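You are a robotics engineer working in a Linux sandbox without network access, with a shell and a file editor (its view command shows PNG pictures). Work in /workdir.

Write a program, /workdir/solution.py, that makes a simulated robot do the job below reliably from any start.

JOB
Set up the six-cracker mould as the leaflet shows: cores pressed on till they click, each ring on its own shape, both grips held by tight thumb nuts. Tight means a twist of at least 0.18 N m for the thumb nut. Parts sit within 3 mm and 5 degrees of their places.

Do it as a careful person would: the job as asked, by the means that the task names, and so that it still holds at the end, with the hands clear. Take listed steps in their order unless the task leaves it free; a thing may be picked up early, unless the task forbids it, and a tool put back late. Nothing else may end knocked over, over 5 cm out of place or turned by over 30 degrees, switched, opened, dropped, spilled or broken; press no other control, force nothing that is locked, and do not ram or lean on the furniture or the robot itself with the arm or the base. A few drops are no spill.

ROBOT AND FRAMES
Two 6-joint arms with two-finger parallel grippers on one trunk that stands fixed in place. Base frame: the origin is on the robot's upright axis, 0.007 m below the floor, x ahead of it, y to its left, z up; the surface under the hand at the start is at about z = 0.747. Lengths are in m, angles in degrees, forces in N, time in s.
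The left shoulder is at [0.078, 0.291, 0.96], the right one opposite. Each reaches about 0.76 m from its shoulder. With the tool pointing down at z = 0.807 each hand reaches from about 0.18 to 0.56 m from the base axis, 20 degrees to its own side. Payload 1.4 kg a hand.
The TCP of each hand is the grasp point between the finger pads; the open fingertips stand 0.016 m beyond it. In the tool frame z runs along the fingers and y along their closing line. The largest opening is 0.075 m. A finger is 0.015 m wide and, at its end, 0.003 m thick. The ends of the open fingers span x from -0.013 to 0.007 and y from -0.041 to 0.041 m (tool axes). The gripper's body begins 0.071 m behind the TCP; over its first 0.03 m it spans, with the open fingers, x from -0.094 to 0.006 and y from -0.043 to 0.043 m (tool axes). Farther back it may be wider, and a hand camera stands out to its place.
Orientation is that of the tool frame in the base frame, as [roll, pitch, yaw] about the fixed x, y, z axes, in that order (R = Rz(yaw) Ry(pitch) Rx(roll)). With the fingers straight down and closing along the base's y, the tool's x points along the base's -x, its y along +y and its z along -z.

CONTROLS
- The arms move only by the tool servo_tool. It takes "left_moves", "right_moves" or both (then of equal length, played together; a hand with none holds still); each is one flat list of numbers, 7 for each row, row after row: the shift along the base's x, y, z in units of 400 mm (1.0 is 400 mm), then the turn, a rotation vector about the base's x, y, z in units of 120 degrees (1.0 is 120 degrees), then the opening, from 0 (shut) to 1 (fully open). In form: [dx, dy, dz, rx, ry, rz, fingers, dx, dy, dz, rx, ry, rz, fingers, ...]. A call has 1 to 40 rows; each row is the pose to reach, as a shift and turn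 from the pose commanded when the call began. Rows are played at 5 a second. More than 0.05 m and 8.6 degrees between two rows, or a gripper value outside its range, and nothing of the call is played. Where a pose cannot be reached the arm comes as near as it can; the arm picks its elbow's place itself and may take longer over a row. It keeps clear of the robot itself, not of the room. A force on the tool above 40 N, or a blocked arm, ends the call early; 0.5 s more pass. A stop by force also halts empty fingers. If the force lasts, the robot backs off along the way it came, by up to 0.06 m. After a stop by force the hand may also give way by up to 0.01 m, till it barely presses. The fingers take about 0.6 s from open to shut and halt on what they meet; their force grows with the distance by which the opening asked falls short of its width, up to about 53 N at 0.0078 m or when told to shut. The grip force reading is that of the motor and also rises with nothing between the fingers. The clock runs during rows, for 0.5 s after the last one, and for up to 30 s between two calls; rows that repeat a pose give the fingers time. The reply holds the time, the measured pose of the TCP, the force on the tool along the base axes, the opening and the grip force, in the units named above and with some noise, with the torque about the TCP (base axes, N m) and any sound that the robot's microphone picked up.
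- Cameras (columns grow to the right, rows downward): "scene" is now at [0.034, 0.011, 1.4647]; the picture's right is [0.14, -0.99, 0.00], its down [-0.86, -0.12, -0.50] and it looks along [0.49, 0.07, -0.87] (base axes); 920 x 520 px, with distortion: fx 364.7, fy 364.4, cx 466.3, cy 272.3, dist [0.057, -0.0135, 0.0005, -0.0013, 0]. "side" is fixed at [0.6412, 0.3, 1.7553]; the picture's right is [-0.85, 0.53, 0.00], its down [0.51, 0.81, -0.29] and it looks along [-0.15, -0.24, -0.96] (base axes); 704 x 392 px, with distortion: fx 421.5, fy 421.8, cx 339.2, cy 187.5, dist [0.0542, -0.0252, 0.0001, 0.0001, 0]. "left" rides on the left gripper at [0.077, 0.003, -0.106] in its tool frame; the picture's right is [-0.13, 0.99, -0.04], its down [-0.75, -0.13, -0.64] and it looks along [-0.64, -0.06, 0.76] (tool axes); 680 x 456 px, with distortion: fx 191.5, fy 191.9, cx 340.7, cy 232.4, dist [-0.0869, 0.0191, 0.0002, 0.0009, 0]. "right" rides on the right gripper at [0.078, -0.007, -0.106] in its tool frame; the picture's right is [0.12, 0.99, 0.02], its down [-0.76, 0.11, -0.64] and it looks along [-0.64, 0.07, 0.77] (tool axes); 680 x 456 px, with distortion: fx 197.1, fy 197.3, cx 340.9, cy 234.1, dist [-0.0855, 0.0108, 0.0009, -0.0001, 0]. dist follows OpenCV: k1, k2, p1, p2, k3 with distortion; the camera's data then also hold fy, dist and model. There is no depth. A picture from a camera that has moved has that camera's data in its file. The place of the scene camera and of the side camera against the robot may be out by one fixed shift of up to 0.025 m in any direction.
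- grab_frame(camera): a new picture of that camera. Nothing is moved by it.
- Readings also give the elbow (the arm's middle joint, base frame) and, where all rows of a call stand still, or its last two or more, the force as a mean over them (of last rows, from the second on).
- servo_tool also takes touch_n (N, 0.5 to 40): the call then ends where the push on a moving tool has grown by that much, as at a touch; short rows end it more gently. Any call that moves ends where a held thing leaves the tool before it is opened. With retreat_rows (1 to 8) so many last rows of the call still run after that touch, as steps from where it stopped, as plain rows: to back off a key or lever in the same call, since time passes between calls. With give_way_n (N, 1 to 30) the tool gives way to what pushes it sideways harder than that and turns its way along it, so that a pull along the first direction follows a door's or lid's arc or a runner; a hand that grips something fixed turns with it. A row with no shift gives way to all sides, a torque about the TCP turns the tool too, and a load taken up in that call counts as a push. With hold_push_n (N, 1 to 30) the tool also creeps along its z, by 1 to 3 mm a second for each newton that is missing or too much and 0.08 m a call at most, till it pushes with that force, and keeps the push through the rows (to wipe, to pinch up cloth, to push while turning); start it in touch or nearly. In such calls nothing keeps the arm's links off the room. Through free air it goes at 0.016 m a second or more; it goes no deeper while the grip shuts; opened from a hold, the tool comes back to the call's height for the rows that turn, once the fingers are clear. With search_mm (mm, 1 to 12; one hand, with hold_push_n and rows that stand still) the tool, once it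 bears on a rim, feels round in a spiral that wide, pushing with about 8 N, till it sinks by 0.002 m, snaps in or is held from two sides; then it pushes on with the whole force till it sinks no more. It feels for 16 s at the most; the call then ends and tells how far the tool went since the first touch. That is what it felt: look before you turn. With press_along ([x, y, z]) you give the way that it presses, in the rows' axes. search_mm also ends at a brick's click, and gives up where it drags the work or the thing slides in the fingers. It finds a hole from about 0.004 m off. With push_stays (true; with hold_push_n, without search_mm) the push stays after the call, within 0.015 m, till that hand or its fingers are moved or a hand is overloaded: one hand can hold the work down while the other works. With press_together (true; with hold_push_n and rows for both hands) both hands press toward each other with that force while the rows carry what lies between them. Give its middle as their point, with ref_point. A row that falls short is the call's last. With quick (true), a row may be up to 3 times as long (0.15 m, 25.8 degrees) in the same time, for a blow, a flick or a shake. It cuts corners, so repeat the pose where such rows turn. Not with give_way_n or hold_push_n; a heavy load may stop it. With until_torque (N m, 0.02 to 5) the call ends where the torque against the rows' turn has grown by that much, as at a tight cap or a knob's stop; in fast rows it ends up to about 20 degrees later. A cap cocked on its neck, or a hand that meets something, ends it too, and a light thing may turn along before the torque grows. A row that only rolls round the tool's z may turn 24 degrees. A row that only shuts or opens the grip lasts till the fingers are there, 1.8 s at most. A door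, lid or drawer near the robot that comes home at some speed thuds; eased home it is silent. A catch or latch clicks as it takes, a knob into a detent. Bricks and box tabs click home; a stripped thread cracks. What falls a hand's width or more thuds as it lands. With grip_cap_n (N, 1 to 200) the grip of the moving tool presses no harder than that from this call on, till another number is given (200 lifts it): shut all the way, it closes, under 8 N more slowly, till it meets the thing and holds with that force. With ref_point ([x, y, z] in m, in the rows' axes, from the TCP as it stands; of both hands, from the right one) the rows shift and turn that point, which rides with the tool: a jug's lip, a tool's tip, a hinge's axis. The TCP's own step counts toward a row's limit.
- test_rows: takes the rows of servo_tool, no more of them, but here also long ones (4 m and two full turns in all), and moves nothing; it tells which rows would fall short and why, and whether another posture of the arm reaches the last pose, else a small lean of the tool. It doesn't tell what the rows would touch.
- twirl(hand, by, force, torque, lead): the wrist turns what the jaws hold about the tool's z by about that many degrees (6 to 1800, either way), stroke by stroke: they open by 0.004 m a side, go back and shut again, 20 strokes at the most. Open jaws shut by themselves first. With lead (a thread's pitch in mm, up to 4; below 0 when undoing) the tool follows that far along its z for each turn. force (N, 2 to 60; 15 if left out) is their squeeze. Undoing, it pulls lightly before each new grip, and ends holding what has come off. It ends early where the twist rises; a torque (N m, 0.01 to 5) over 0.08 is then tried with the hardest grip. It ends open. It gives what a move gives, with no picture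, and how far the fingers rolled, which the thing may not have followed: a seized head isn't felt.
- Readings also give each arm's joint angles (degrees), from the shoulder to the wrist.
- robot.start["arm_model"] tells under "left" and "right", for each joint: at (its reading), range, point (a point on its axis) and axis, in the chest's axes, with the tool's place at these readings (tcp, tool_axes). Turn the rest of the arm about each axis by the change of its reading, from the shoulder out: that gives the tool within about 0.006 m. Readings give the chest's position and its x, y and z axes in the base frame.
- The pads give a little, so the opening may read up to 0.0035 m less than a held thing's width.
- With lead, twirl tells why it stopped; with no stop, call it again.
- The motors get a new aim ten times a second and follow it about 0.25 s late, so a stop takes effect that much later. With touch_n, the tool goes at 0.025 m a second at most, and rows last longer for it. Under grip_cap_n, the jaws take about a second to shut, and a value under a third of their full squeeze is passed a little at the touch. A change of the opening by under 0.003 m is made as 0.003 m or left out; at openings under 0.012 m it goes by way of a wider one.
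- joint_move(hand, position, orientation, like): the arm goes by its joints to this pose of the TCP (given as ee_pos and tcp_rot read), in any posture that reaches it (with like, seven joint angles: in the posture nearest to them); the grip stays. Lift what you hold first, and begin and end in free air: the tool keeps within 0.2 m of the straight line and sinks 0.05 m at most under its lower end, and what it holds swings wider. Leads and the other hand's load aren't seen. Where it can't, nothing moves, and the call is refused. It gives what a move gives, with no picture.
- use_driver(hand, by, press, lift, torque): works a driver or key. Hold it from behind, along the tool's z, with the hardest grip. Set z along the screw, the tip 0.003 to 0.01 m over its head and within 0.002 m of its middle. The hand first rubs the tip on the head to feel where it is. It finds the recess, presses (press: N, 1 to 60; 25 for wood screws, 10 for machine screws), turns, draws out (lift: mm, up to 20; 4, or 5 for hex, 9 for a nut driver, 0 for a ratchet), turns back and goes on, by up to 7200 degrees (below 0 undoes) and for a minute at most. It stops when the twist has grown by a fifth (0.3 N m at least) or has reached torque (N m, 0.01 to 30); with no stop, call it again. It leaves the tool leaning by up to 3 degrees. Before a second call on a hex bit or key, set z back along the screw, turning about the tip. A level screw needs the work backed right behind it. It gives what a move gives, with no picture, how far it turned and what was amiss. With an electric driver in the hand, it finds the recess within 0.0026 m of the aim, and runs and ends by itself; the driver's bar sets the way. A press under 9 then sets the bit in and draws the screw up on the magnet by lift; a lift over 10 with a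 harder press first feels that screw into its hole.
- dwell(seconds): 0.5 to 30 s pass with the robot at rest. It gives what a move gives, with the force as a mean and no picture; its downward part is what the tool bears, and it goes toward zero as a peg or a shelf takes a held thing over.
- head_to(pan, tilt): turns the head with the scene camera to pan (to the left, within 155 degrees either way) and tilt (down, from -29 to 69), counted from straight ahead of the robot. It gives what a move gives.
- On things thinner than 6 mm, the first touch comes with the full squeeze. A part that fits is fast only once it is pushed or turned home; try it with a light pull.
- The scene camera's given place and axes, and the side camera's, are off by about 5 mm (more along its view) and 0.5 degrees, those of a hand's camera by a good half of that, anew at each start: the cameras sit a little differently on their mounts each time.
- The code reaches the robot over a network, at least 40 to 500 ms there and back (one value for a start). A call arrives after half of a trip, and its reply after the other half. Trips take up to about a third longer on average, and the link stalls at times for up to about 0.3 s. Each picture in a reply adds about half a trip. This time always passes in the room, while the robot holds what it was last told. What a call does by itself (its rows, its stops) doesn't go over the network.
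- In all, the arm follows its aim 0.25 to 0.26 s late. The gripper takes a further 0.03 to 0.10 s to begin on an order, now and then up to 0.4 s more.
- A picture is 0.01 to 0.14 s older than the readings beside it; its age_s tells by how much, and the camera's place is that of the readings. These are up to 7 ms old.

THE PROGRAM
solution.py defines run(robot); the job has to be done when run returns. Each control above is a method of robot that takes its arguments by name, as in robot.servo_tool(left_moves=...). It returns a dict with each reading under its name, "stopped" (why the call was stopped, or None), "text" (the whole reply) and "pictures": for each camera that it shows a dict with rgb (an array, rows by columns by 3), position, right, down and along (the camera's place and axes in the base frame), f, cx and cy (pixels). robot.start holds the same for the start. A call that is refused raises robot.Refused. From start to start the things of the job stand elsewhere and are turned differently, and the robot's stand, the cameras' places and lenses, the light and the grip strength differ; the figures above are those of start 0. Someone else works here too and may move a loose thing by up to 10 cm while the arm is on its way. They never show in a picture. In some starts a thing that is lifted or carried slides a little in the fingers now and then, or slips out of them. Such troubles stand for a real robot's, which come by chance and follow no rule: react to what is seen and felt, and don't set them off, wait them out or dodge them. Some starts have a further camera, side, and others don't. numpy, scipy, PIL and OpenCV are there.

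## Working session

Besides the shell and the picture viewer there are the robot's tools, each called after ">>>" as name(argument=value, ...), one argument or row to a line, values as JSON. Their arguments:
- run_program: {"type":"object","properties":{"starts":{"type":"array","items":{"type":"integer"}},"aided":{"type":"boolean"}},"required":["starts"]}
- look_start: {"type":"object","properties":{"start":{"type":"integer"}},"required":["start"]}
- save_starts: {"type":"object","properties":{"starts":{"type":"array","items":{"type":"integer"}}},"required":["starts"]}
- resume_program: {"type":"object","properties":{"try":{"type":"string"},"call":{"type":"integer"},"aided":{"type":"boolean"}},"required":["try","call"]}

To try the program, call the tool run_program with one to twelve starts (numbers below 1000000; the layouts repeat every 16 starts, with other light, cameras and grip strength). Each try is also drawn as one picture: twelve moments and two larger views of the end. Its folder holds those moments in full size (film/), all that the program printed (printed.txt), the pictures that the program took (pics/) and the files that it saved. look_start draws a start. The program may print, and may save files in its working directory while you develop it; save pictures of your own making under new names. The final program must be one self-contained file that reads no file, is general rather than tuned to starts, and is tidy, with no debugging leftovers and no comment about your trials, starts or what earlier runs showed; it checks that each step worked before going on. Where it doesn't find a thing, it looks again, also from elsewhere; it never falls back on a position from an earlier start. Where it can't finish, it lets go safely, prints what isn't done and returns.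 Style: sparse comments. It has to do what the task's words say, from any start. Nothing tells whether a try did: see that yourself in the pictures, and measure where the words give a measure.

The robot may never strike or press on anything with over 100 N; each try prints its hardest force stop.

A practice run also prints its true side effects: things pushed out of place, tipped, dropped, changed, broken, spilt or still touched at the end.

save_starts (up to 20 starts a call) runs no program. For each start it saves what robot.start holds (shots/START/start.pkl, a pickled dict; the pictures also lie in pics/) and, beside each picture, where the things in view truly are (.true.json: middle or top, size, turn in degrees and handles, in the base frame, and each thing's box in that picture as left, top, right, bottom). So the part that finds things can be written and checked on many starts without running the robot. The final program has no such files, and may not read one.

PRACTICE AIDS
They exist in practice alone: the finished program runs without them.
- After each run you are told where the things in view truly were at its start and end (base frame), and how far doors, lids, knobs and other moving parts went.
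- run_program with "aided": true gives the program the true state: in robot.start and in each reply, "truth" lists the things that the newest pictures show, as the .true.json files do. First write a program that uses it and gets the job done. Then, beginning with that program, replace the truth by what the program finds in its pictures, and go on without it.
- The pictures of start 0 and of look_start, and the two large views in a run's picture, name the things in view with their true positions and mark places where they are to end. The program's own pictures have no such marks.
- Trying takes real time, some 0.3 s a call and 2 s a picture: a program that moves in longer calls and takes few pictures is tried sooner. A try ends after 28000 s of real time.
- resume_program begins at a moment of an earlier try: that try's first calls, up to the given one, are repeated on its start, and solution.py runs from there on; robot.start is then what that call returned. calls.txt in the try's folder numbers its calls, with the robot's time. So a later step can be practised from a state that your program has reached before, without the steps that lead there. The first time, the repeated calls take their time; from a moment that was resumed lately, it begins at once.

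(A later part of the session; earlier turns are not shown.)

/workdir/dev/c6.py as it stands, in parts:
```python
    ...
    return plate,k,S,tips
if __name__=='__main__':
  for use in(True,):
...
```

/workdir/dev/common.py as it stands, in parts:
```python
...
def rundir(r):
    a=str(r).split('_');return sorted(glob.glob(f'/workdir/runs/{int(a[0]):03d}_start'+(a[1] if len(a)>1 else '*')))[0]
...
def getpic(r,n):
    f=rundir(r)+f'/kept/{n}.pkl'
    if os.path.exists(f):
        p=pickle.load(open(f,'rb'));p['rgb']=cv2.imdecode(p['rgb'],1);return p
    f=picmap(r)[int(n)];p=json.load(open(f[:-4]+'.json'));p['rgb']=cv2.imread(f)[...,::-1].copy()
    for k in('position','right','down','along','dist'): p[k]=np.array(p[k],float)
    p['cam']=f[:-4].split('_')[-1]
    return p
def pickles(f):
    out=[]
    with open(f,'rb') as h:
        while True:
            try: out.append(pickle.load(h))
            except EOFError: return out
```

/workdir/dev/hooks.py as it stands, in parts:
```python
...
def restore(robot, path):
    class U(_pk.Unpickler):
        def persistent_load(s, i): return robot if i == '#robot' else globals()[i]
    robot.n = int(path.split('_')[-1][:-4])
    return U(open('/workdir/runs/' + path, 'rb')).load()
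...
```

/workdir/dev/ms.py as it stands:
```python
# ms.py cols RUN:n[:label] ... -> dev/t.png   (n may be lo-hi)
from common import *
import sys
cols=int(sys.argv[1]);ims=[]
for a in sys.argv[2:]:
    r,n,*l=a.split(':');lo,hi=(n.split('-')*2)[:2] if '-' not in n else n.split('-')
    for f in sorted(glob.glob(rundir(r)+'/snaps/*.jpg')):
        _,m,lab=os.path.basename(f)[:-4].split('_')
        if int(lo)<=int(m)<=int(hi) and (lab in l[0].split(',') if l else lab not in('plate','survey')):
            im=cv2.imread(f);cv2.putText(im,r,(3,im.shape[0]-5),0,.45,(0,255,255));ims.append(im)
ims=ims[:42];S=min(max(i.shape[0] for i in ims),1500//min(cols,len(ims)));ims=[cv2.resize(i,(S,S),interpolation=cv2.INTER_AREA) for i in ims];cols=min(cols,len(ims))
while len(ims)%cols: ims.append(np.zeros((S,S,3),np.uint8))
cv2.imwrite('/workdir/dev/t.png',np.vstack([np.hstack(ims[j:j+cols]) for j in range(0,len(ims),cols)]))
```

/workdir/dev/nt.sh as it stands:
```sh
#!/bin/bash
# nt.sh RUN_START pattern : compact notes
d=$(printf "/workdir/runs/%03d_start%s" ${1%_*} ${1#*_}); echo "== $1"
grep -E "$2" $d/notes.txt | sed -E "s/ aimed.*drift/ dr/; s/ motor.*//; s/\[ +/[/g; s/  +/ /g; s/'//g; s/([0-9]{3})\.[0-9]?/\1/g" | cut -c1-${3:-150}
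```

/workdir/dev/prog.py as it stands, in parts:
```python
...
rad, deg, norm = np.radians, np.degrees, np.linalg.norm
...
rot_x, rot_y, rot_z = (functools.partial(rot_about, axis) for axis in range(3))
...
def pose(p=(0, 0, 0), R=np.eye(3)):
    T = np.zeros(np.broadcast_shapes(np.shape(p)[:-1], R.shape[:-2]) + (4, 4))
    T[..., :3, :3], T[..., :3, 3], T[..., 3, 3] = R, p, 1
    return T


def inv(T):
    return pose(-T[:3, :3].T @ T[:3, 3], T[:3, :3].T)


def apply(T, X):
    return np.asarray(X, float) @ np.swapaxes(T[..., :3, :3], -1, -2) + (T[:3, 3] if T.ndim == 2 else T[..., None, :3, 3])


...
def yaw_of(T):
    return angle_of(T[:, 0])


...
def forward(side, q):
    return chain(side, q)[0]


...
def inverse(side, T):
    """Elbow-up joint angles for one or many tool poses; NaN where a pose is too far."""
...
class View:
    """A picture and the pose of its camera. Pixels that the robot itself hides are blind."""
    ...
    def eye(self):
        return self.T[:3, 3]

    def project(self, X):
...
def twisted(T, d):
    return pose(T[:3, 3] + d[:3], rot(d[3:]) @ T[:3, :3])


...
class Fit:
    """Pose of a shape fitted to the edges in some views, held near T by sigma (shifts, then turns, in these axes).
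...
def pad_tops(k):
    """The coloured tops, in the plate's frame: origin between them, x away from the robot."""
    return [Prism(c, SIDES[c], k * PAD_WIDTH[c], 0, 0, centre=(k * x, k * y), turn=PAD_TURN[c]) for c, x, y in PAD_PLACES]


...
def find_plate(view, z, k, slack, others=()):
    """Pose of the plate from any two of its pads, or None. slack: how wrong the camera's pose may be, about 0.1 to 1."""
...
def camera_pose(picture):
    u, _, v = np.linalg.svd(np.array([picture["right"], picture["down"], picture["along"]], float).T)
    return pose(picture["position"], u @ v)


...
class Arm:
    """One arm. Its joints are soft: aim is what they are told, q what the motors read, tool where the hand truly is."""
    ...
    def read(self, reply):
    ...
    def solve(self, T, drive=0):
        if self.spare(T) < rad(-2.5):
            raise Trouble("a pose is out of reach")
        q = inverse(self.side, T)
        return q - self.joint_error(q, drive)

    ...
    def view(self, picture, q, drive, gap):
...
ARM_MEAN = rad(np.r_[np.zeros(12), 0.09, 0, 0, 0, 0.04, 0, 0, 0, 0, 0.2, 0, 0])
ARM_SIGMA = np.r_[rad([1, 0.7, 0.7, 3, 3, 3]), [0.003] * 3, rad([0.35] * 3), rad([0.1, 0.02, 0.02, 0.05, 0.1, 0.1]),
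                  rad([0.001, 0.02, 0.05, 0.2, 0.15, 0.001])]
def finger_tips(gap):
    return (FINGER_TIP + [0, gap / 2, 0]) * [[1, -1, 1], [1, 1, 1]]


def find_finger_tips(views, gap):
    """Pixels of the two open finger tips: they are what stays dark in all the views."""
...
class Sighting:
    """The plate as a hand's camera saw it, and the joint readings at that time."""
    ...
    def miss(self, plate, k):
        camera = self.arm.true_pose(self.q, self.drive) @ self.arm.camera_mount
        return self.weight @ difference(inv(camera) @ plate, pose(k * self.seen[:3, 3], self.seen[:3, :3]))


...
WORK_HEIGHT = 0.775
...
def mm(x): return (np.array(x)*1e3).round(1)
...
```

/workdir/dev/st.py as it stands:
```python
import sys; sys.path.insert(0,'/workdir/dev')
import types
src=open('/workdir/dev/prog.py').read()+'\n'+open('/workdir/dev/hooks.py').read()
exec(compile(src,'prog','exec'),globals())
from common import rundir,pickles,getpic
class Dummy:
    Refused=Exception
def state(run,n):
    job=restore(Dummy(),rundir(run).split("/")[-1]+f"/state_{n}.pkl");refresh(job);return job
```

View /workdir/dev/t.png

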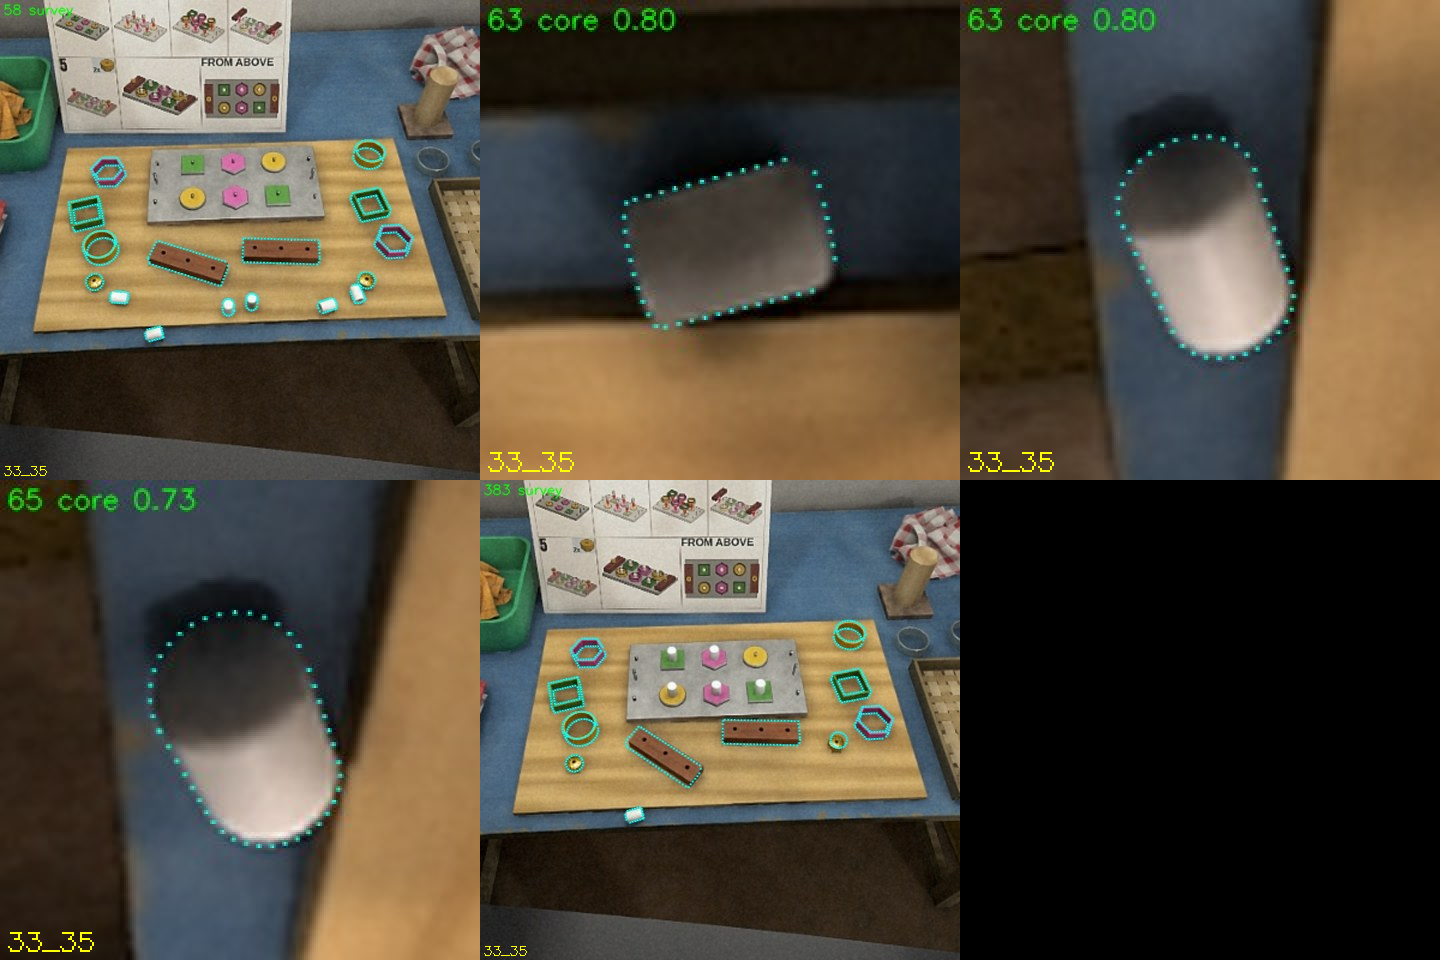

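```bash
cd /workdir && bash dev/nt.sh 33_40 'MOVE|TROUBLE|slide' 130 | head -44 | cut -c1-125; python3 dev/ms.py 3 33_40:55-60:survey 33_40:112-117:core 33_40:340-375:survey
```

```text
== 33_40
MOVE 64 core [406 -72.9 753] tilt 90 cost 1.9 (left, 50, -64, None, [492, 73.2, 773], -135, 35)
MOVE 83 core [497 77.8 766] tilt 0 cost 0.1 (right, 30, 34, near right core, [624, -208, 796], 12, 29)
MOVE 112 core [422 7.1 752] tilt 90 cost inf False
TROUBLE 117 a core is not where it was seen [advance, <genexpr>, deliver, inspect, locate]
MOVE 129 core [422 5.1 751] tilt 90 cost inf False
MOVE 136 core [438 -270 761] tilt 90 cost 3.3 (right, -25, -41, None, [490, 61.0, 773], 0, 50)
MOVE 155 core [491 65.2 765 ] tilt 0 cost 0.2 (right, 30, 45, near middle core, [627, -133, 796], 12, 29)
MOVE 179 nut [426 63.6 750] tilt 1 cost 2.1 (left, 20, -7, None, [494, 77.0, 770], 0, 20)
MOVE 203 core [488 -251 761] tilt 90 cost inf False
MOVE 207 core [439 -121 762] tilt 90 cost 2.3 (right, -30, -257, None, [554, 58.2, 773], 0, 50)
MOVE 228 core [488 -250 761] tilt 90 cost inf False
MOVE 232 core [481 -128 766 ] tilt 0 cost 2.0 (right, 20, 19, None, [586, -391, 775], 0, 20)
MOVE 253 core [489 -250 761] tilt 90 cost inf False
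MOVE 258 core [422 6.4 752] tilt 90 cost inf False
slide -90.0 left 45.0 5.3 board [597 -131 ]
slide -90.0 right 45.0 5.1 board [597 -131 ]
MOVE 283 core [411 6.9 752] tilt 90 cost inf False
MOVE 288 core [578 -390 765] tilt 0 cost 0.0 (right, 20, -16, near left core, [544, -51.7, 797], 26, 20)
MOVE 322 core [411 6.8 751] tilt 90 cost inf False
MOVE 326 core [550 62.7 765] tilt 0 cost 0.3 (right, 35, 32, far right core, [610, -207, 796], 11, 35)
MOVE 360 core [411 6.8 752 ] tilt 90 cost inf False
MOVE 365 core [440 -250 761] tilt 90 cost inf False
MOVE 365 grip [484 -48.6 762 ] tilt 0 cost inf False
MOVE 365 grip [471 -230 762 ] tilt 0 cost inf False
TROUBLE 365 no part for the far left core can be had [advance]
MOVE 374 core [411 7. 752] tilt 92 cost inf False
MOVE 379 core [440 -250 761] tilt 90 cost inf False
MOVE 379 grip [485 -48.7 762 ] tilt 0 cost inf False
MOVE 379 grip [471 -230 762 ] tilt 0 cost inf False
TROUBLE 379 no part for the far left core can be had [advance]
MOVE 388 core [411 6.8 752] tilt 90 cost inf False
MOVE 393 core [439 -249 762 ] tilt 90 cost inf False
MOVE 393 grip [484 -48.8 762 ] tilt 0 cost inf False
MOVE 393 grip [470 -229 762 ] tilt 0 cost inf False
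TROUBLE 393 no part for the far left core can be had [advance]
MOVE 405 core [411 7.2 752 ] tilt 90 cost inf False
MOVE 412 core [440 -250 761] tilt 90 cost inf False
MOVE 412 grip [484 -48.5 762 ] tilt 0 cost inf False
MOVE 412 grip [471 -230 762 ] tilt 0 cost inf False
TROUBLE 412 no part for the far left core can be had [advance]
MOVE 426 core [411 7.7 752] tilt 90 cost inf False
MOVE 431 core [440 -249 761] tilt 90 cost inf False
MOVE 431 grip [485 -48.5 762 ] tilt 0 cost inf False
```

View /workdir/dev/t.png

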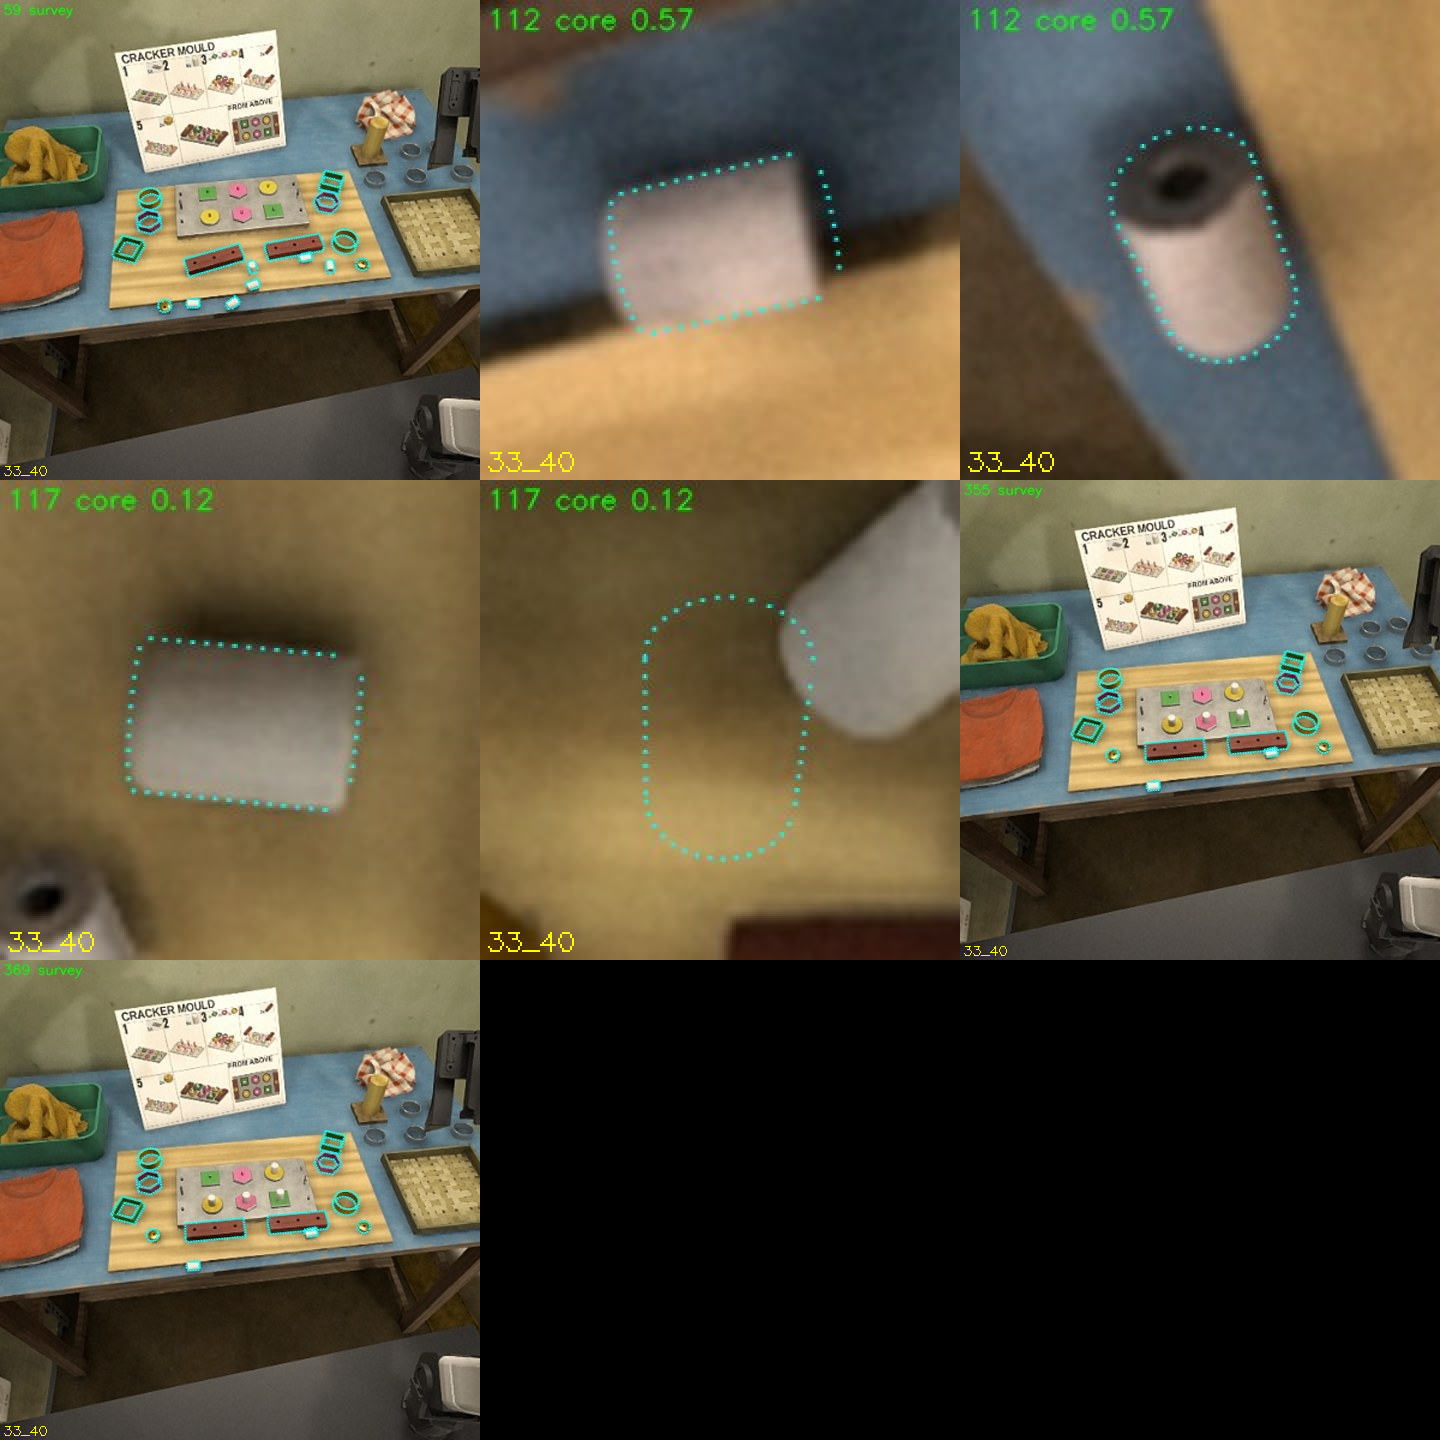

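```bash
cd /workdir && python3 dev/ms.py 7 33_46:183-183:core 33_46:317-317:core 33_46:329-329:core 33_46:345-345:core 33_47:70-70:core 33_47:87-87:core 33_47:197-197:core 33_46:375-390:core,survey; for s in 34 37 43 47; do bash dev/nt.sh 33_$s 'wall|TROUBLE' 220; done
```

```text
== 33_34
TROUBLE 46 a move fell short [advance, <genexpr>, deliver, take, land, servo]
TROUBLE 117 a move fell short [advance, <genexpr>, deliver, take, land, servo]
== 33_37
TROUBLE 139 a core is not where it was seen [advance, draw_plate, deliver, take, locate]
wall green right distance 0.705 [-20. 40. 5. -90.] cost 3.3 [603 -154 764]
wall green right distance 0.700 [-20. 40. 5. -90.] cost 3.3 [603 -154 764]
 at wall [1.8 -0.5 2.1]
 wall gap 2.1
 wall drawn [7. -2.4 3.5] 2.1
TROUBLE 615 row 1 steps farther than a row can; nothing moved [advance, <genexpr>, deliver, put_in, insert, rise, servo, call, call, _answer]
TROUBLE 649 row 1 steps farther than a row can; nothing moved [advance, <genexpr>, deliver, put_in, insert, rise, servo, call, call, _answer]
== 33_43
TROUBLE 387 there is no room to take a pink [advance, <genexpr>, deliver, take, regrasp]
TROUBLE 396 a yellow is not where it was seen [advance, <genexpr>, deliver, take, locate]
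TROUBLE 406 there is no room to take a yellow [advance, <genexpr>, deliver, take, regrasp]
TROUBLE 454 a yellow is not where it was seen [advance, <genexpr>, deliver, take, locate]
wall green right distance 0.689 [20. 35. 5. 90.] cost 3.9 [575 -90.1 765]
wall green right distance 0.686 [20. 35. 5. 90.] cost 4.0 [575 -90.1 765]
 at wall [0.9 -0.4 -0.2]
 wall gap 2.2
 wall drawn [10.5 3.6 0.4] 2.2
TROUBLE 599 row 1 steps farther than a row can; nothing moved [advance, <genexpr>, deliver, put_in, insert, rise, servo, call, call, _answer]
== 33_47
TROUBLE 70 a core is not where it was seen [advance, draw_plate, deliver, take, locate]
TROUBLE 87 a core is not where it was seen [advance, draw_plate, deliver, take, locate]
TROUBLE 197 a core is not where it was seen [advance, draw_plate, deliver, inspect, locate]
TROUBLE 261 the fingers did not close on the plate [advance, draw_plate, slide_plate]
wall pink left distance 0.703 [-10. 40. 5. -90.] cost 3.1 [625 232 771]
wall pink left distance 0.704 [-10. 40. 5. -90.] cost 2.9 [625 232 771]
 at wall [-0.6 0.3 1.1]
 wall gap 2.0
TROUBLE 647 stopped in row 4 (left hand): the held thing left the tool; the commanded pose is now the measured one [advance, free, fetch, servo]
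wall pink left distance 0.719 [20. 45. 5. 90.] cost 3.9 [625 232 771]
TROUBLE 658 a pink is not where it was seen [advance, free, fetch, locate]
wall pink left distance 0.719 [10. 45. 5. 90.] cost 3.9 [626 232 771]
TROUBLE 665 a pink is not where it was seen [advance, free, fetch, locate]
wall pink left distance 0.719 [10. 45. 5. 90.] cost 3.9 [626 232 771]
TROUBLE 672 a pink is not where it was seen [advance, free, fetch, locate]
wall pink left distance 0.719 [10. 45. 5. 90.] cost 3.8 [626 232 771]
TROUBLE 679 a pink is not where it was seen [advance, free, fetch, locate]
```

View /workdir/dev/t.png

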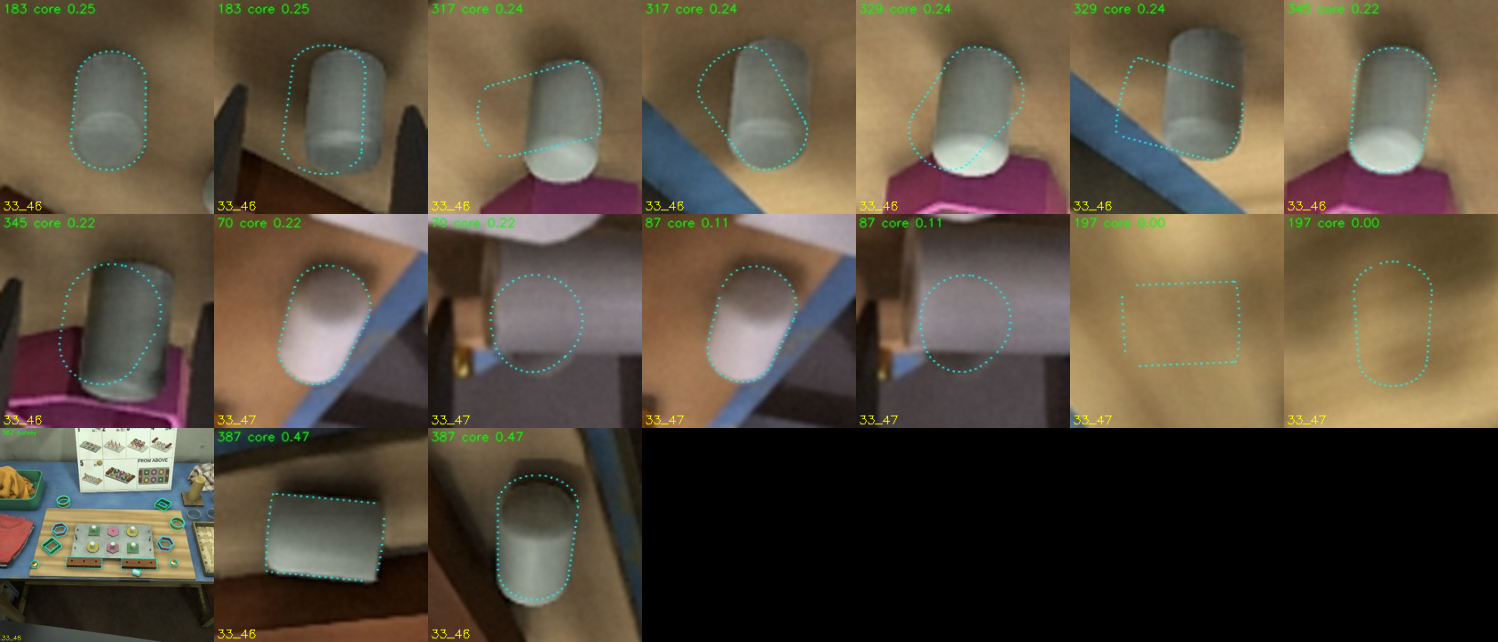

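```bash
cd /workdir && cat > dev/m1.py <<'EOF'
# calibration quality per run: my frame vs truth
from st import *
import glob,re
for run in sys.argv[1:]:
    d=rundir(run); ns=sorted(int(f.split('_')[-1][:-4]) for f in glob.glob(d+'/state_*.pkl'))
    job=state(run,ns[0]); L=pickles(d+'/log.pkl'); T=[x for x in L if x[0]<=ns[0] and x[3].get('truth')][-1][3]['truth']
    g=[t for t in T if t['name']=='wooden grip'][0]; pl=[t for t in T if 'plate' in t['name']]
    notes=open(d+'/notes.txt').read()
    print(run,'k %.3f true %.3f'%(job.bench.k,max(g['size'])/0.13),'plate',mm(job.bench.plate[:3,3]),deg(yaw_of(job.bench.plate)).round(1),[ (p['centre'],p.get('turn')) for p in pl][:1], re.findall(r'calibration (\w+ \d+ \d+ \w+)',notes))
    for a in job.hands: print('   ',a.name,deg(a.errors[:6]).round(2),mm(a.errors[6:9]),deg(a.errors[9:12]).round(2),deg(a.errors[18:]).round(2))
    z=[];prev=''
    for l in notes.splitlines():
        if l.startswith('  landed') and prev.startswith('  locate'): z.append(float(re.findall(r'[-\d.]+',prev.split('[')[1].split(']')[0])[2]))
        prev=l
    print('    dz',np.round(z).astype(int).tolist())
EOF
python3 dev/m1.py 33_33 33_34 33_35 33_37 33_40 33_43 33_46 33_47
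```

```text
33_33 k 0.971 true 0.969 plate [671.6  43.9 765.3] 6.2 [] ['left 12 11 True', 'right 12 10 True']
    left [ 0.54  0.21 -0.03  0.4  -1.03 -5.31] [-1.4 -1.2 -1.9] [-0.5  -0.17  0.07] [ 0.   -0.    0.    0.22  0.01  0.  ]
    right [ 0.74  0.43 -0.45  2.42  4.02 -2.38] [-0.3 -1.8 -0.3] [-0.13 -0.05 -0.  ] [ 0.   -0.    0.    0.17 -0.02  0.  ]
    dz [-1, -1, 1, 0, -2, 2, -1, -1, -2, 0, -1]
33_34 k 1.054 true 1.054 plate [474.5 443.1 771. ] 38.7 [] ['left 12 12 True']
    left [-0.04  0.28 -0.21  0.99  2.93 -2.23] [-5.1 -1.4  3.5] [-0.09 -0.46 -0.04] [ 0.    0.   -0.01  0.37 -0.04  0.  ]
    dz [-1, 3, -2, -3, 0, -2, 0, -2, 1, -4, 0, -4, -1, -1, -3, 0, -6, 1, -3, 0, -3, 3, -2, 0, -2, 1, 0, -1, -1, 1, -1, -1, -1, -2, -2, 0, 1, 1, -2, 0]
33_35 k 0.925 true 0.923 plate [590.7  55.  776.4] 7.2 [] ['left 12 12 True', 'right 12 11 True']
    left [-0.34 -0.2   0.1   1.93 -1.7  -1.49] [-1.   2.  -3.3] [-0.31 -0.34 -0.1 ] [0.   0.01 0.02 0.21 0.03 0.  ]
    right [-0.05 -0.08  0.16  3.16  1.26 -0.1 ] [ 1.9 -1.8 -2.2] [ 0.16 -0.47  0.01] [0.   0.   0.01 0.31 0.01 0.  ]
    dz [0, -3, 0, -1, -3, -1, 3, 0, -2, 1, -3, 0, 0, 3, -1, 1, 1, 1, 0, 1, -1, 3, 0, 1, 0, 1, 1, 1, 0, 0, 1, 0, 1, 2, 1, 0, 0, 0, 0, 0, 1, 1, 1, 0, 1, 0, 1, 1, 1, 0]
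33_37 k 1.008 true 1.008 plate [698.2  72.1 773.6] 1.5 [] ['left 12 11 True', 'right 12 12 True']
    left [-1.92  0.15  0.17  0.37  0.27  1.97] [2.4 2.9 1.1] [-0.07 -0.26 -0.06] [ 0.   -0.    0.    0.28 -0.01  0.  ]
    right [ 1.46 -0.08  0.01 -3.41  0.1  -1.09] [-1.   0.9 -1.9] [ 0.27 -0.28  0.11] [0.   0.01 0.01 0.24 0.   0.  ]
    dz [0, 0, -3, 4, 0, -1, -1, -1, -5, 0, 4, -1, -3, 0, -3, 2, 2, -2, 0, -1, -1, -1, 2, 0, 0, -1, -2, -1, 3, -1, -1, -1, 0, -3, 0, -2]
33_40 k 0.971 true 0.969 plate [ 669.5 -134.   773.7] -2.4 [] ['left 12 10 True', 'right 12 11 True']
    left [-1.92  0.63  0.14  1.43 -0.76 -2.22] [ 2.5 -2.8 -3.6] [ 0.09 -0.1   0.08] [0.   0.   0.02 0.33 0.02 0.  ]
    right [ 1.88  0.13 -0.05 -1.86  1.61  0.23] [0.  0.1 0.3] [ 0.17 -0.19 -0.11] [ 0.    0.01 -0.    0.17 -0.01  0.  ]
    dz [1, 1, -2, 1, 5, 0, 0, 1, -2, 0, 2, 0, -2]
33_43 k 0.958 true 0.954 plate [631.9 145.4 773.7] 13.4 [] ['left 12 12 True', 'right 12 10 True']
    left [-0.24 -0.11  0.29  0.13 -0.    4.43] [ 3.7  3.4 -6.6] [-0.09 -0.2  -0.36] [ 0.    0.    0.02  0.33 -0.04  0.  ]
    right [-0.13 -0.12  0.31 -0.04 -0.29 -4.5 ] [1.1 0.7 0.6] [-0.38 -0.12 -0.23] [ 0.    0.02  0.01  0.21 -0.    0.  ]
    dz [-2, 1, 0, 1, 0, -1, 0, -2, -2, 1, 4, 0, -2, -3, 0, -1, 1, 4, 0, -2, 0, -2, 0, 1, 4, -1, -2, 2, -3, 0, 0, -1, -2, 0, -2]
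33_46 k 1.018 true 1.015 plate [667.4 109.4 758.4] 8.2 [] ['left 12 12 True', 'right 12 12 True']
    left [-1.69  0.57  0.4  -0.92  1.26  5.3 ] [ 1.2 -1.6  0.1] [-0.12 -0.36 -0.05] [ 0.   -0.    0.03  0.3  -0.01  0.  ]
    right [ 1.08  0.    1.16 -6.69 -0.88  1.31] [-1.2 -0.4 -1.6] [ 0.15 -0.09  0.04] [ 0.    0.03  0.03  0.26 -0.    0.  ]
    dz [2, 0, 1, -1, 0, -1, -1, 0, 1, -3, 0]
33_47 k 1.009 true 1.008 plate [687.6 -16.6 780.7] -0.3 [] ['left 12 9 True', 'right 12 9 True']
    left [ 2.06  0.03 -0.34 -1.97  0.26 -3.47] [-3.3 -2.4 -2.3] [-0.28 -0.06 -0.04] [ 0.    0.   -0.01  0.13  0.01  0.  ]
    right [-2.34  0.74 -0.82  4.06 -0.77 -4.34] [-3.2  2.2  3.4] [ 0.26 -0.42 -0.16] [ 0.    0.02  0.    0.32 -0.03  0.  ]
    dz [0, 0, 2, -2, 0, 1, 0, -1, -3, -1, -2, 0, -3, 0, -4, 0, -3, 0, -4, -2, 2, -2, 0, -1, -2, -1, -3, 0, 4, -1, 0, -2]
```

```bash
cd /workdir && cat > dev/m2.py <<'EOF'
# extract calibration sightings of logged runs -> dev/ds/cal_RUN.pkl (with true plate pose from seated cores)
from st import *
import glob,pickle,os
class Rep:
    Refused=Exception
    def __init__(s,run):
        s.run=run; s.L=pickles(rundir(run)+'/log.pkl'); s.start=s.L[0][3]; s.n=0
def aims(L,name,side):
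    out={};aim=None
    a=Arm(type('R',(),{'start':L[0][3]})(),name); aim=a.q.copy()
    for n,call,k,r in L[1:]:
        if 'refused' in r: continue
        if call=='joint_move' and k['hand']==name: aim=a.q.copy()
        if call=='servo_tool' and name+'_moves' in k:
            row=np.array(k[name+'_moves'][-7:]); T=twisted(forward(side,aim),np.r_[row[:3]*.4,rad(row[3:6]*120)]); aim=inverse(side,T)
        if 'left_ee_pos' in r: a.read(r)
        a.aim=aim; out[n]=(a.q.copy(),a.drive,a.gap)
        if n>80: break
    return a,out
for run in sys.argv[1:]:
    d=rundir(run); ns=sorted(int(f.split('_')[-1][:-4]) for f in glob.glob(d+'/state_*.pkl')); L=pickles(d+'/log.pkl')
    notes=open(d+'/notes.txt').read().splitlines()
    last=None
    for l in notes:
        if l.startswith('slide') or l.startswith('draw'): break
        if l.startswith('STATE') and int(l.split()[2])>=1 and (last is None or last[1]<4): last=(int(l.split()[1]),int(l.split()[2]))
    truth=None
    if last:
        try:
            job=restore(Dummy(),d.split('/')[-1]+f'/state_{last[0]}.pkl')
            T=[x for x in L if x[0]<=last[0] and x[3].get('truth')][-1][3]['truth']; kt=max([t for t in T if t['name']=='wooden grip'][0]['size'])/.13
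            C=np.array([t['centre'] for t in T if t['name']=='mould core'])
            truth=[(s.place[:3,3],C[norm(C-(job.bench.plate@s.place)[:3,3],axis=1).argmin()]) for s in job.bench.steps[0] if s.done]
        except Exception as e: print(run,e)
    out={'truth':truth,'arms':{}}
    for name,side in (('left',-1),('right',1)):
        a,A=aims(L,name,side); shots=[]
        scenes=[x[0] for x in L if x[1]=='grab_frame' and x[2]['camera']=='scene' and x[0]>20]
        for n,call,k,r in L:
            if call=='grab_frame' and k['camera']==name and n<scenes[0]:
                p=getpic(run,n)
                if a.mount is None: a.mount=inv(forward(side,A[n][0]))@camera_pose(p)
                shots.append((p,*A[n]))
        if not shots: continue
        views=[a.view(*s) for s in shots]; px=find_finger_tips(views,shots[0][3]); S=[]
        for s,v in zip(shots,views):
            f=find_plate(v,WORK_HEIGHT,1,1)
            if f:
                g=Sighting(a,s,v,Fit([v],pad_tops(1),f.T,[1]*6,reaches=(2,2))); S.append((g.q,g.drive,g.seen,g.weight)); out['plate']=f.T
        p=dict(shots[0][0]);p['rgb']=np.zeros((4,4,3))
        out['arms'][name]=dict(S=S,mount=a.mount,px=px,pic=p,gap=shots[0][3],start=L[0][3])
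    pickle.dump(out,open(f'/workdir/dev/ds/cal_{run}.pkl','wb')); print(run,len(truth or []),[len(v['S']) for v in out['arms'].values()],flush=True)
EOF
ls -d runs/029* runs/031* | tr '\n' ' '; (python3 dev/m2.py 33_33 33_34 33_35 33_37 33_40 33_43 33_46 33_47 &  python3 dev/m2.py 31_1 31_2 31_4 31_5 31_6 31_8 31_11 31_12; wait)
```

```text
runs/029_start0 runs/029_start13 runs/029_start16 runs/029_start18 runs/029_start19 runs/029_start20 runs/029_start21 runs/029_start29 runs/031_start1 runs/031_start11 runs/031_start12 runs/031_start2 runs/031_start4 runs/031_start5 runs/031_start6 runs/031_start8 33_33 1 [11, 10]
31_1 3 [11, 10]
33_34 4 [12]
31_2 4 [12]
33_35 4 [12, 11]
31_4 4 [12, 11]
33_37 1 [11, 12]
31_5 2 [12, 11]
33_40 2 [10, 11]
31_6 4 [12, 12]
33_43 4 [12, 10]
31_8 3 [10, 12]
33_46 2 [12, 12]
31_11 4 [12, 10]
33_47 0 [9, 9]
31_12 4 [11, 12]
```

```bash
cd /workdir && cat > dev/m3.py <<'EOF'
from st import *
import glob,pickle
def load(run):
    D=pickle.load(open(f'/workdir/dev/ds/cal_{run}.pkl','rb'));S=[];tips={}
    for name,v in D['arms'].items():
        a=Arm(type('R',(),{'start':v['start']})(),name);a.mount=v['mount']
        for q,drive,seen,w in v['S']:
            g=Sighting.__new__(Sighting);g.arm,g.q,g.drive,g.seen,g.weight=a,q,drive,seen,w;S.append(g)
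        if v['px'] is not None: tips[a]=(View(v['pic'],np.eye(4),a.palette),v['gap'],v['px'])
    return D,S,tips
def cal(D,S,tips,mean=ARM_MEAN,sig=ARM_SIGMA,true=False,stiff=None):
    arms=list({s.arm:None for s in S});plate=D['plate'];n=len(sig)
    def misses(x,arm):
        arm.errors=x[5:].reshape(len(arms),-1)[arms.index(arm)]
        P=pose(x[:3],rot_z(x[3]))
        rows=[s.miss(P,x[4]) for s in S if s.arm is arm]
        if arm in tips:
            lens,gap,pixels=tips[arm];rows.append((lens.project(apply(lens.T@inv(arm.camera_mount),finger_tips(gap)))-pixels).ravel()/.5)
        return np.concatenate(rows)
    def tr(x): return np.concatenate([(apply(pose(x[:3],rot_z(x[3])),p)-c) for p,c in D['truth']]) if D['truth'] else np.zeros(3)
    x=np.r_[plate[:3,3],yaw_of(plate),1.,np.tile(mean,len(arms))];m=x.copy()
    K=block_diag(np.eye(5)*100,*[np.diag(sig**-2.) if stiff is None else stiff(a) for a in arms])
    for soft in (1000,30,8,3,3,3):
        A,b=K.copy(),K@(x-m)
        for i,arm in enumerate(arms):
            own=np.r_[:5,5+i*n+np.arange(n)];miss=misses(x,arm)
            J=np.stack([misses(x+1e-6*d,arm)-miss for d in np.eye(len(x))[own]],1)/1e-6;w=1/(1+(miss/soft)**2)
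            A[np.ix_(own,own)]+=J.T@(J*w[:,None]);b[own]+=J.T@(w*miss)
        if true:
            J=np.stack([tr(x+1e-6*d)-tr(x) for d in np.eye(len(x))],1)/1e-6;A+=J.T@J/5e-4**2;b+=J.T@tr(x)/5e-4**2
        x=x-np.linalg.solve(A,b)
    cost=[float((9*np.log1p((misses(x,a)/3)**2)).sum()) for a in arms]
    return x,arms,cost,tr(x).reshape(-1,3).mean(0),np.sqrt(np.diag(np.linalg.inv(A)))
RUNS=[f.split('cal_')[1][:-4] for f in sorted(glob.glob('/workdir/dev/ds/cal_*.pkl'))]
if __name__=='__main__':
  for run in RUNS:
    D,S,tips=load(run)
    x0,arms,c0,e0,sd=cal(D,S,tips);o0=[deg(a.errors[:6]).round(1) for a in arms]
    if not D['truth']: continue
    x,arms,c,e,_=cal(D,S,tips,true=True)
    print(run,'err',mm(e0),'sd',mm(sd[:3]),'cost',np.round(c0),np.round(c))
    for a,o in zip(arms,o0): print('    ',a.name[0],o,'->',deg(a.errors[:6]).round(2),deg(a.errors[19:23]).round(2))
EOF
time python3 dev/m3.py
```

```text
31_1 err [-3.8 -6.7 -0.6] sd [0.9 1.4 2.1] cost [36. 31.] [45. 53.]
     l [ 0.4  0.2  0.2  0.2 -1.1 -5.7] -> [-0.25  0.02  0.24  0.35 -1.06 -5.86] [-0.   -0.    0.17  0.02]
     r [ 0.8  0.3 -0.4  2.3  4.  -2.3] -> [ 1.1   0.93 -1.64  2.75  4.03 -2.54] [-0.   -0.    0.4  -0.06]
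31_11 err [ 0.1 -1.6 -1.1] sd [0.8 1.4 2. ] cost [35. 22.] [35. 22.]
     l [-0.3  0.1  0.3 -0.1  0.1  4.4] -> [-0.4  -0.02  0.35  0.07  0.07  4.39] [ 0.    0.01  0.25 -0.01]
     r [-0.   0.3  0.3 -0.4 -0.2 -4.4] -> [ 0.1   0.33 -0.05 -0.1  -0.18 -4.42] [ 0.01 -0.    0.21  0.  ]
31_12 err [15.2  3.7 -1.3] sd [0.8 1.3 1.9] cost [32. 30.] [ 75. 193.]
     l [-1.5  0.3 -0.1 -1.9 -2.1 -1.8] -> [-0.45 -0.59  1.05 -2.21 -2.13 -1.27] [0.04 0.03 0.12 0.01]
     r [-0.2 -0.1 -0.2 -3.3 -1.3 -1.7] -> [-0.21 -2.24  3.15 -4.59 -1.39 -0.93] [0.04 0.04 0.07 0.04]
31_2 err [-4.1 11.8  0.6] sd [2.6 7.1 1.8] cost [46.] [51.]
     l [-0.   0.3 -0.1  0.8  2.9 -2.3] -> [ 1.49  0.4  -0.14  0.74  2.93 -2.01] [ 0.    0.    0.42 -0.03]
31_4 err [ -1.4 -16.4   4.9] sd [0.6 0.9 1.4] cost [71. 46.] [179. 161.]
     l [-0.  -0.3 -0.3 -0.5 -4.9 -2.5] -> [-1.6  -1.16  2.05 -1.94 -4.88 -2.55] [0.03 0.   0.25 0.07]
     r [-1.9 -0.2  0.2  3.5  2.1  4. ] -> [-0.69  1.85 -1.88  3.48  2.04  3.7 ] [-0.04  0.03  0.53 -0.06]
31_5 err [ 4.5 17.   0.2] sd [0.9 1.5 2.1] cost [42. 32.] [ 60. 127.]
     l [-1.9 -0.1  0.1  0.5  0.2  1.8] -> [-0.4   0.43 -0.64  0.54  0.12  2.15] [-0.01  0.04  0.54 -0.09]
     r [ 1.5 -0.3  0.1 -3.4  0.2 -1.1] -> [ 0.53 -1.75  2.54 -4.09  0.27 -0.89] [ 0.05  0.01 -0.15  0.05]
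31_6 err [2.3 8.8 2.1] sd [0.8 1.3 2. ] cost [40. 44.] [48. 79.]
     l [-1.3  0.  -0.1  0.7 -0.4  1.1] -> [-0.43  0.51 -0.39  0.44 -0.37  1.24] [ 0.01  0.03  0.37 -0.06]
     r [ 0.5 -0.2  0.  -1.5 -1.  -1.6] -> [-0.06 -0.95  1.68 -2.31 -1.03 -1.41] [0.03 0.01 0.08 0.04]
31_8 err [ 4.7 14.5 -0.8] sd [0.9 1.5 2.1] cost [23. 28.] [45. 95.]
     l [-1.9  0.4  0.2  1.7 -0.8 -2.4] -> [-0.8   1.29 -1.27  2.27 -0.74 -2.42] [-0.01 -0.    0.42 -0.05]
     r [ 1.9  0.1 -0.2 -1.6  1.6  0.4] -> [ 0.69 -1.18  1.62 -2.09  1.63  0.41] [ 0.04 -0.01 -0.    0.04]
33_33 err [-3.2 -6.9 -0.1] sd [1.  1.5 2.2] cost [29. 27.] [33. 42.]
     l [ 0.5  0.2 -0.   0.4 -1.  -5.3] -> [-0.09  0.09  0.1   0.38 -1.03 -5.55] [ 0.   -0.    0.18  0.04]
     r [ 0.7  0.4 -0.4  2.4  4.  -2.4] -> [ 1.05  1.05 -1.44  2.7   4.   -2.53] [-0.02 -0.01  0.29 -0.05]
33_34 err [-3.9 12.   1.7] sd [2.6 7.1 1.8] cost [47.] [52.]
     l [-0.   0.3 -0.2  1.   2.9 -2.2] -> [ 1.52  0.47 -0.13  0.73  2.91 -1.95] [-0.    0.    0.37 -0.04]
33_35 err [-8.1 -3.7  3.4] sd [0.7 1.1 1.8] cost [33. 23.] [74. 89.]
     l [-0.3 -0.2  0.1  1.9 -1.7 -1.5] -> [-0.99  0.68 -0.47  1.65 -1.72 -2.08] [-0.01  0.01  0.29  0.04]
     r [-0.  -0.1  0.2  3.2  1.3 -0.1] -> [-0.17  1.18 -1.07  3.16  1.3  -0.5 ] [-0.03 -0.    0.37 -0.01]
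33_37 err [ 4.  17.6 -1.3] sd [0.9 1.4 2.1] cost [28. 46.] [ 49. 132.]
     l [-1.9  0.1  0.2  0.4  0.3  2. ] -> [-0.43  0.65 -0.87  0.72  0.24  2.38] [-0.01  0.02  0.52 -0.1 ]
     r [ 1.5 -0.1  0.  -3.4  0.1 -1.1] -> [ 0.49 -1.66  2.3  -3.98  0.11 -0.92] [ 0.05  0.02 -0.07  0.04]
33_40 err [ 6.6 14.3 -1.7] sd [0.9 1.5 2.2] cost [28. 30.] [ 44. 101.]
     l [-1.9  0.6  0.1  1.4 -0.8 -2.2] -> [-0.73  1.35 -1.35  2.13 -0.73 -2.13] [-0.01  0.01  0.49 -0.02]
     r [ 1.9  0.1 -0.1 -1.9  1.6  0.2] -> [ 0.69 -1.15  1.64 -2.18  1.59  0.18] [ 0.04 -0.   -0.    0.05]
33_43 err [-0.1 -1.9  0.2] sd [0.9 1.5 2. ] cost [39. 35.] [39. 36.]
     l [-0.2 -0.1  0.3  0.1 -0.   4.4] -> [-0.41 -0.17  0.42  0.09 -0.    4.38] [ 0.01  0.02  0.31 -0.03]
     r [-0.1 -0.1  0.3 -0.  -0.3 -4.5] -> [-0.03  0.04  0.1  -0.02 -0.3  -4.53] [ 0.01  0.01  0.24 -0.01]
33_46 err [ 7.  15.9 -5.3] sd [0.8 1.4 2. ] cost [ 26. 124.] [ 55. 208.]
     l [-1.7  0.6  0.4 -0.9  1.3  5.3] -> [-0.08  0.39 -0.3  -0.15  1.25  5.77] [ 0.    0.03  0.44 -0.07]
     r [ 1.1  0.   1.1 -6.7 -0.9  1.3] -> [ 0.38 -1.87  3.41 -6.98 -0.97  1.77] [0.05 0.05 0.01 0.04]
real	0m16.196s
user	0m16.094s
sys	0m0.096s
```

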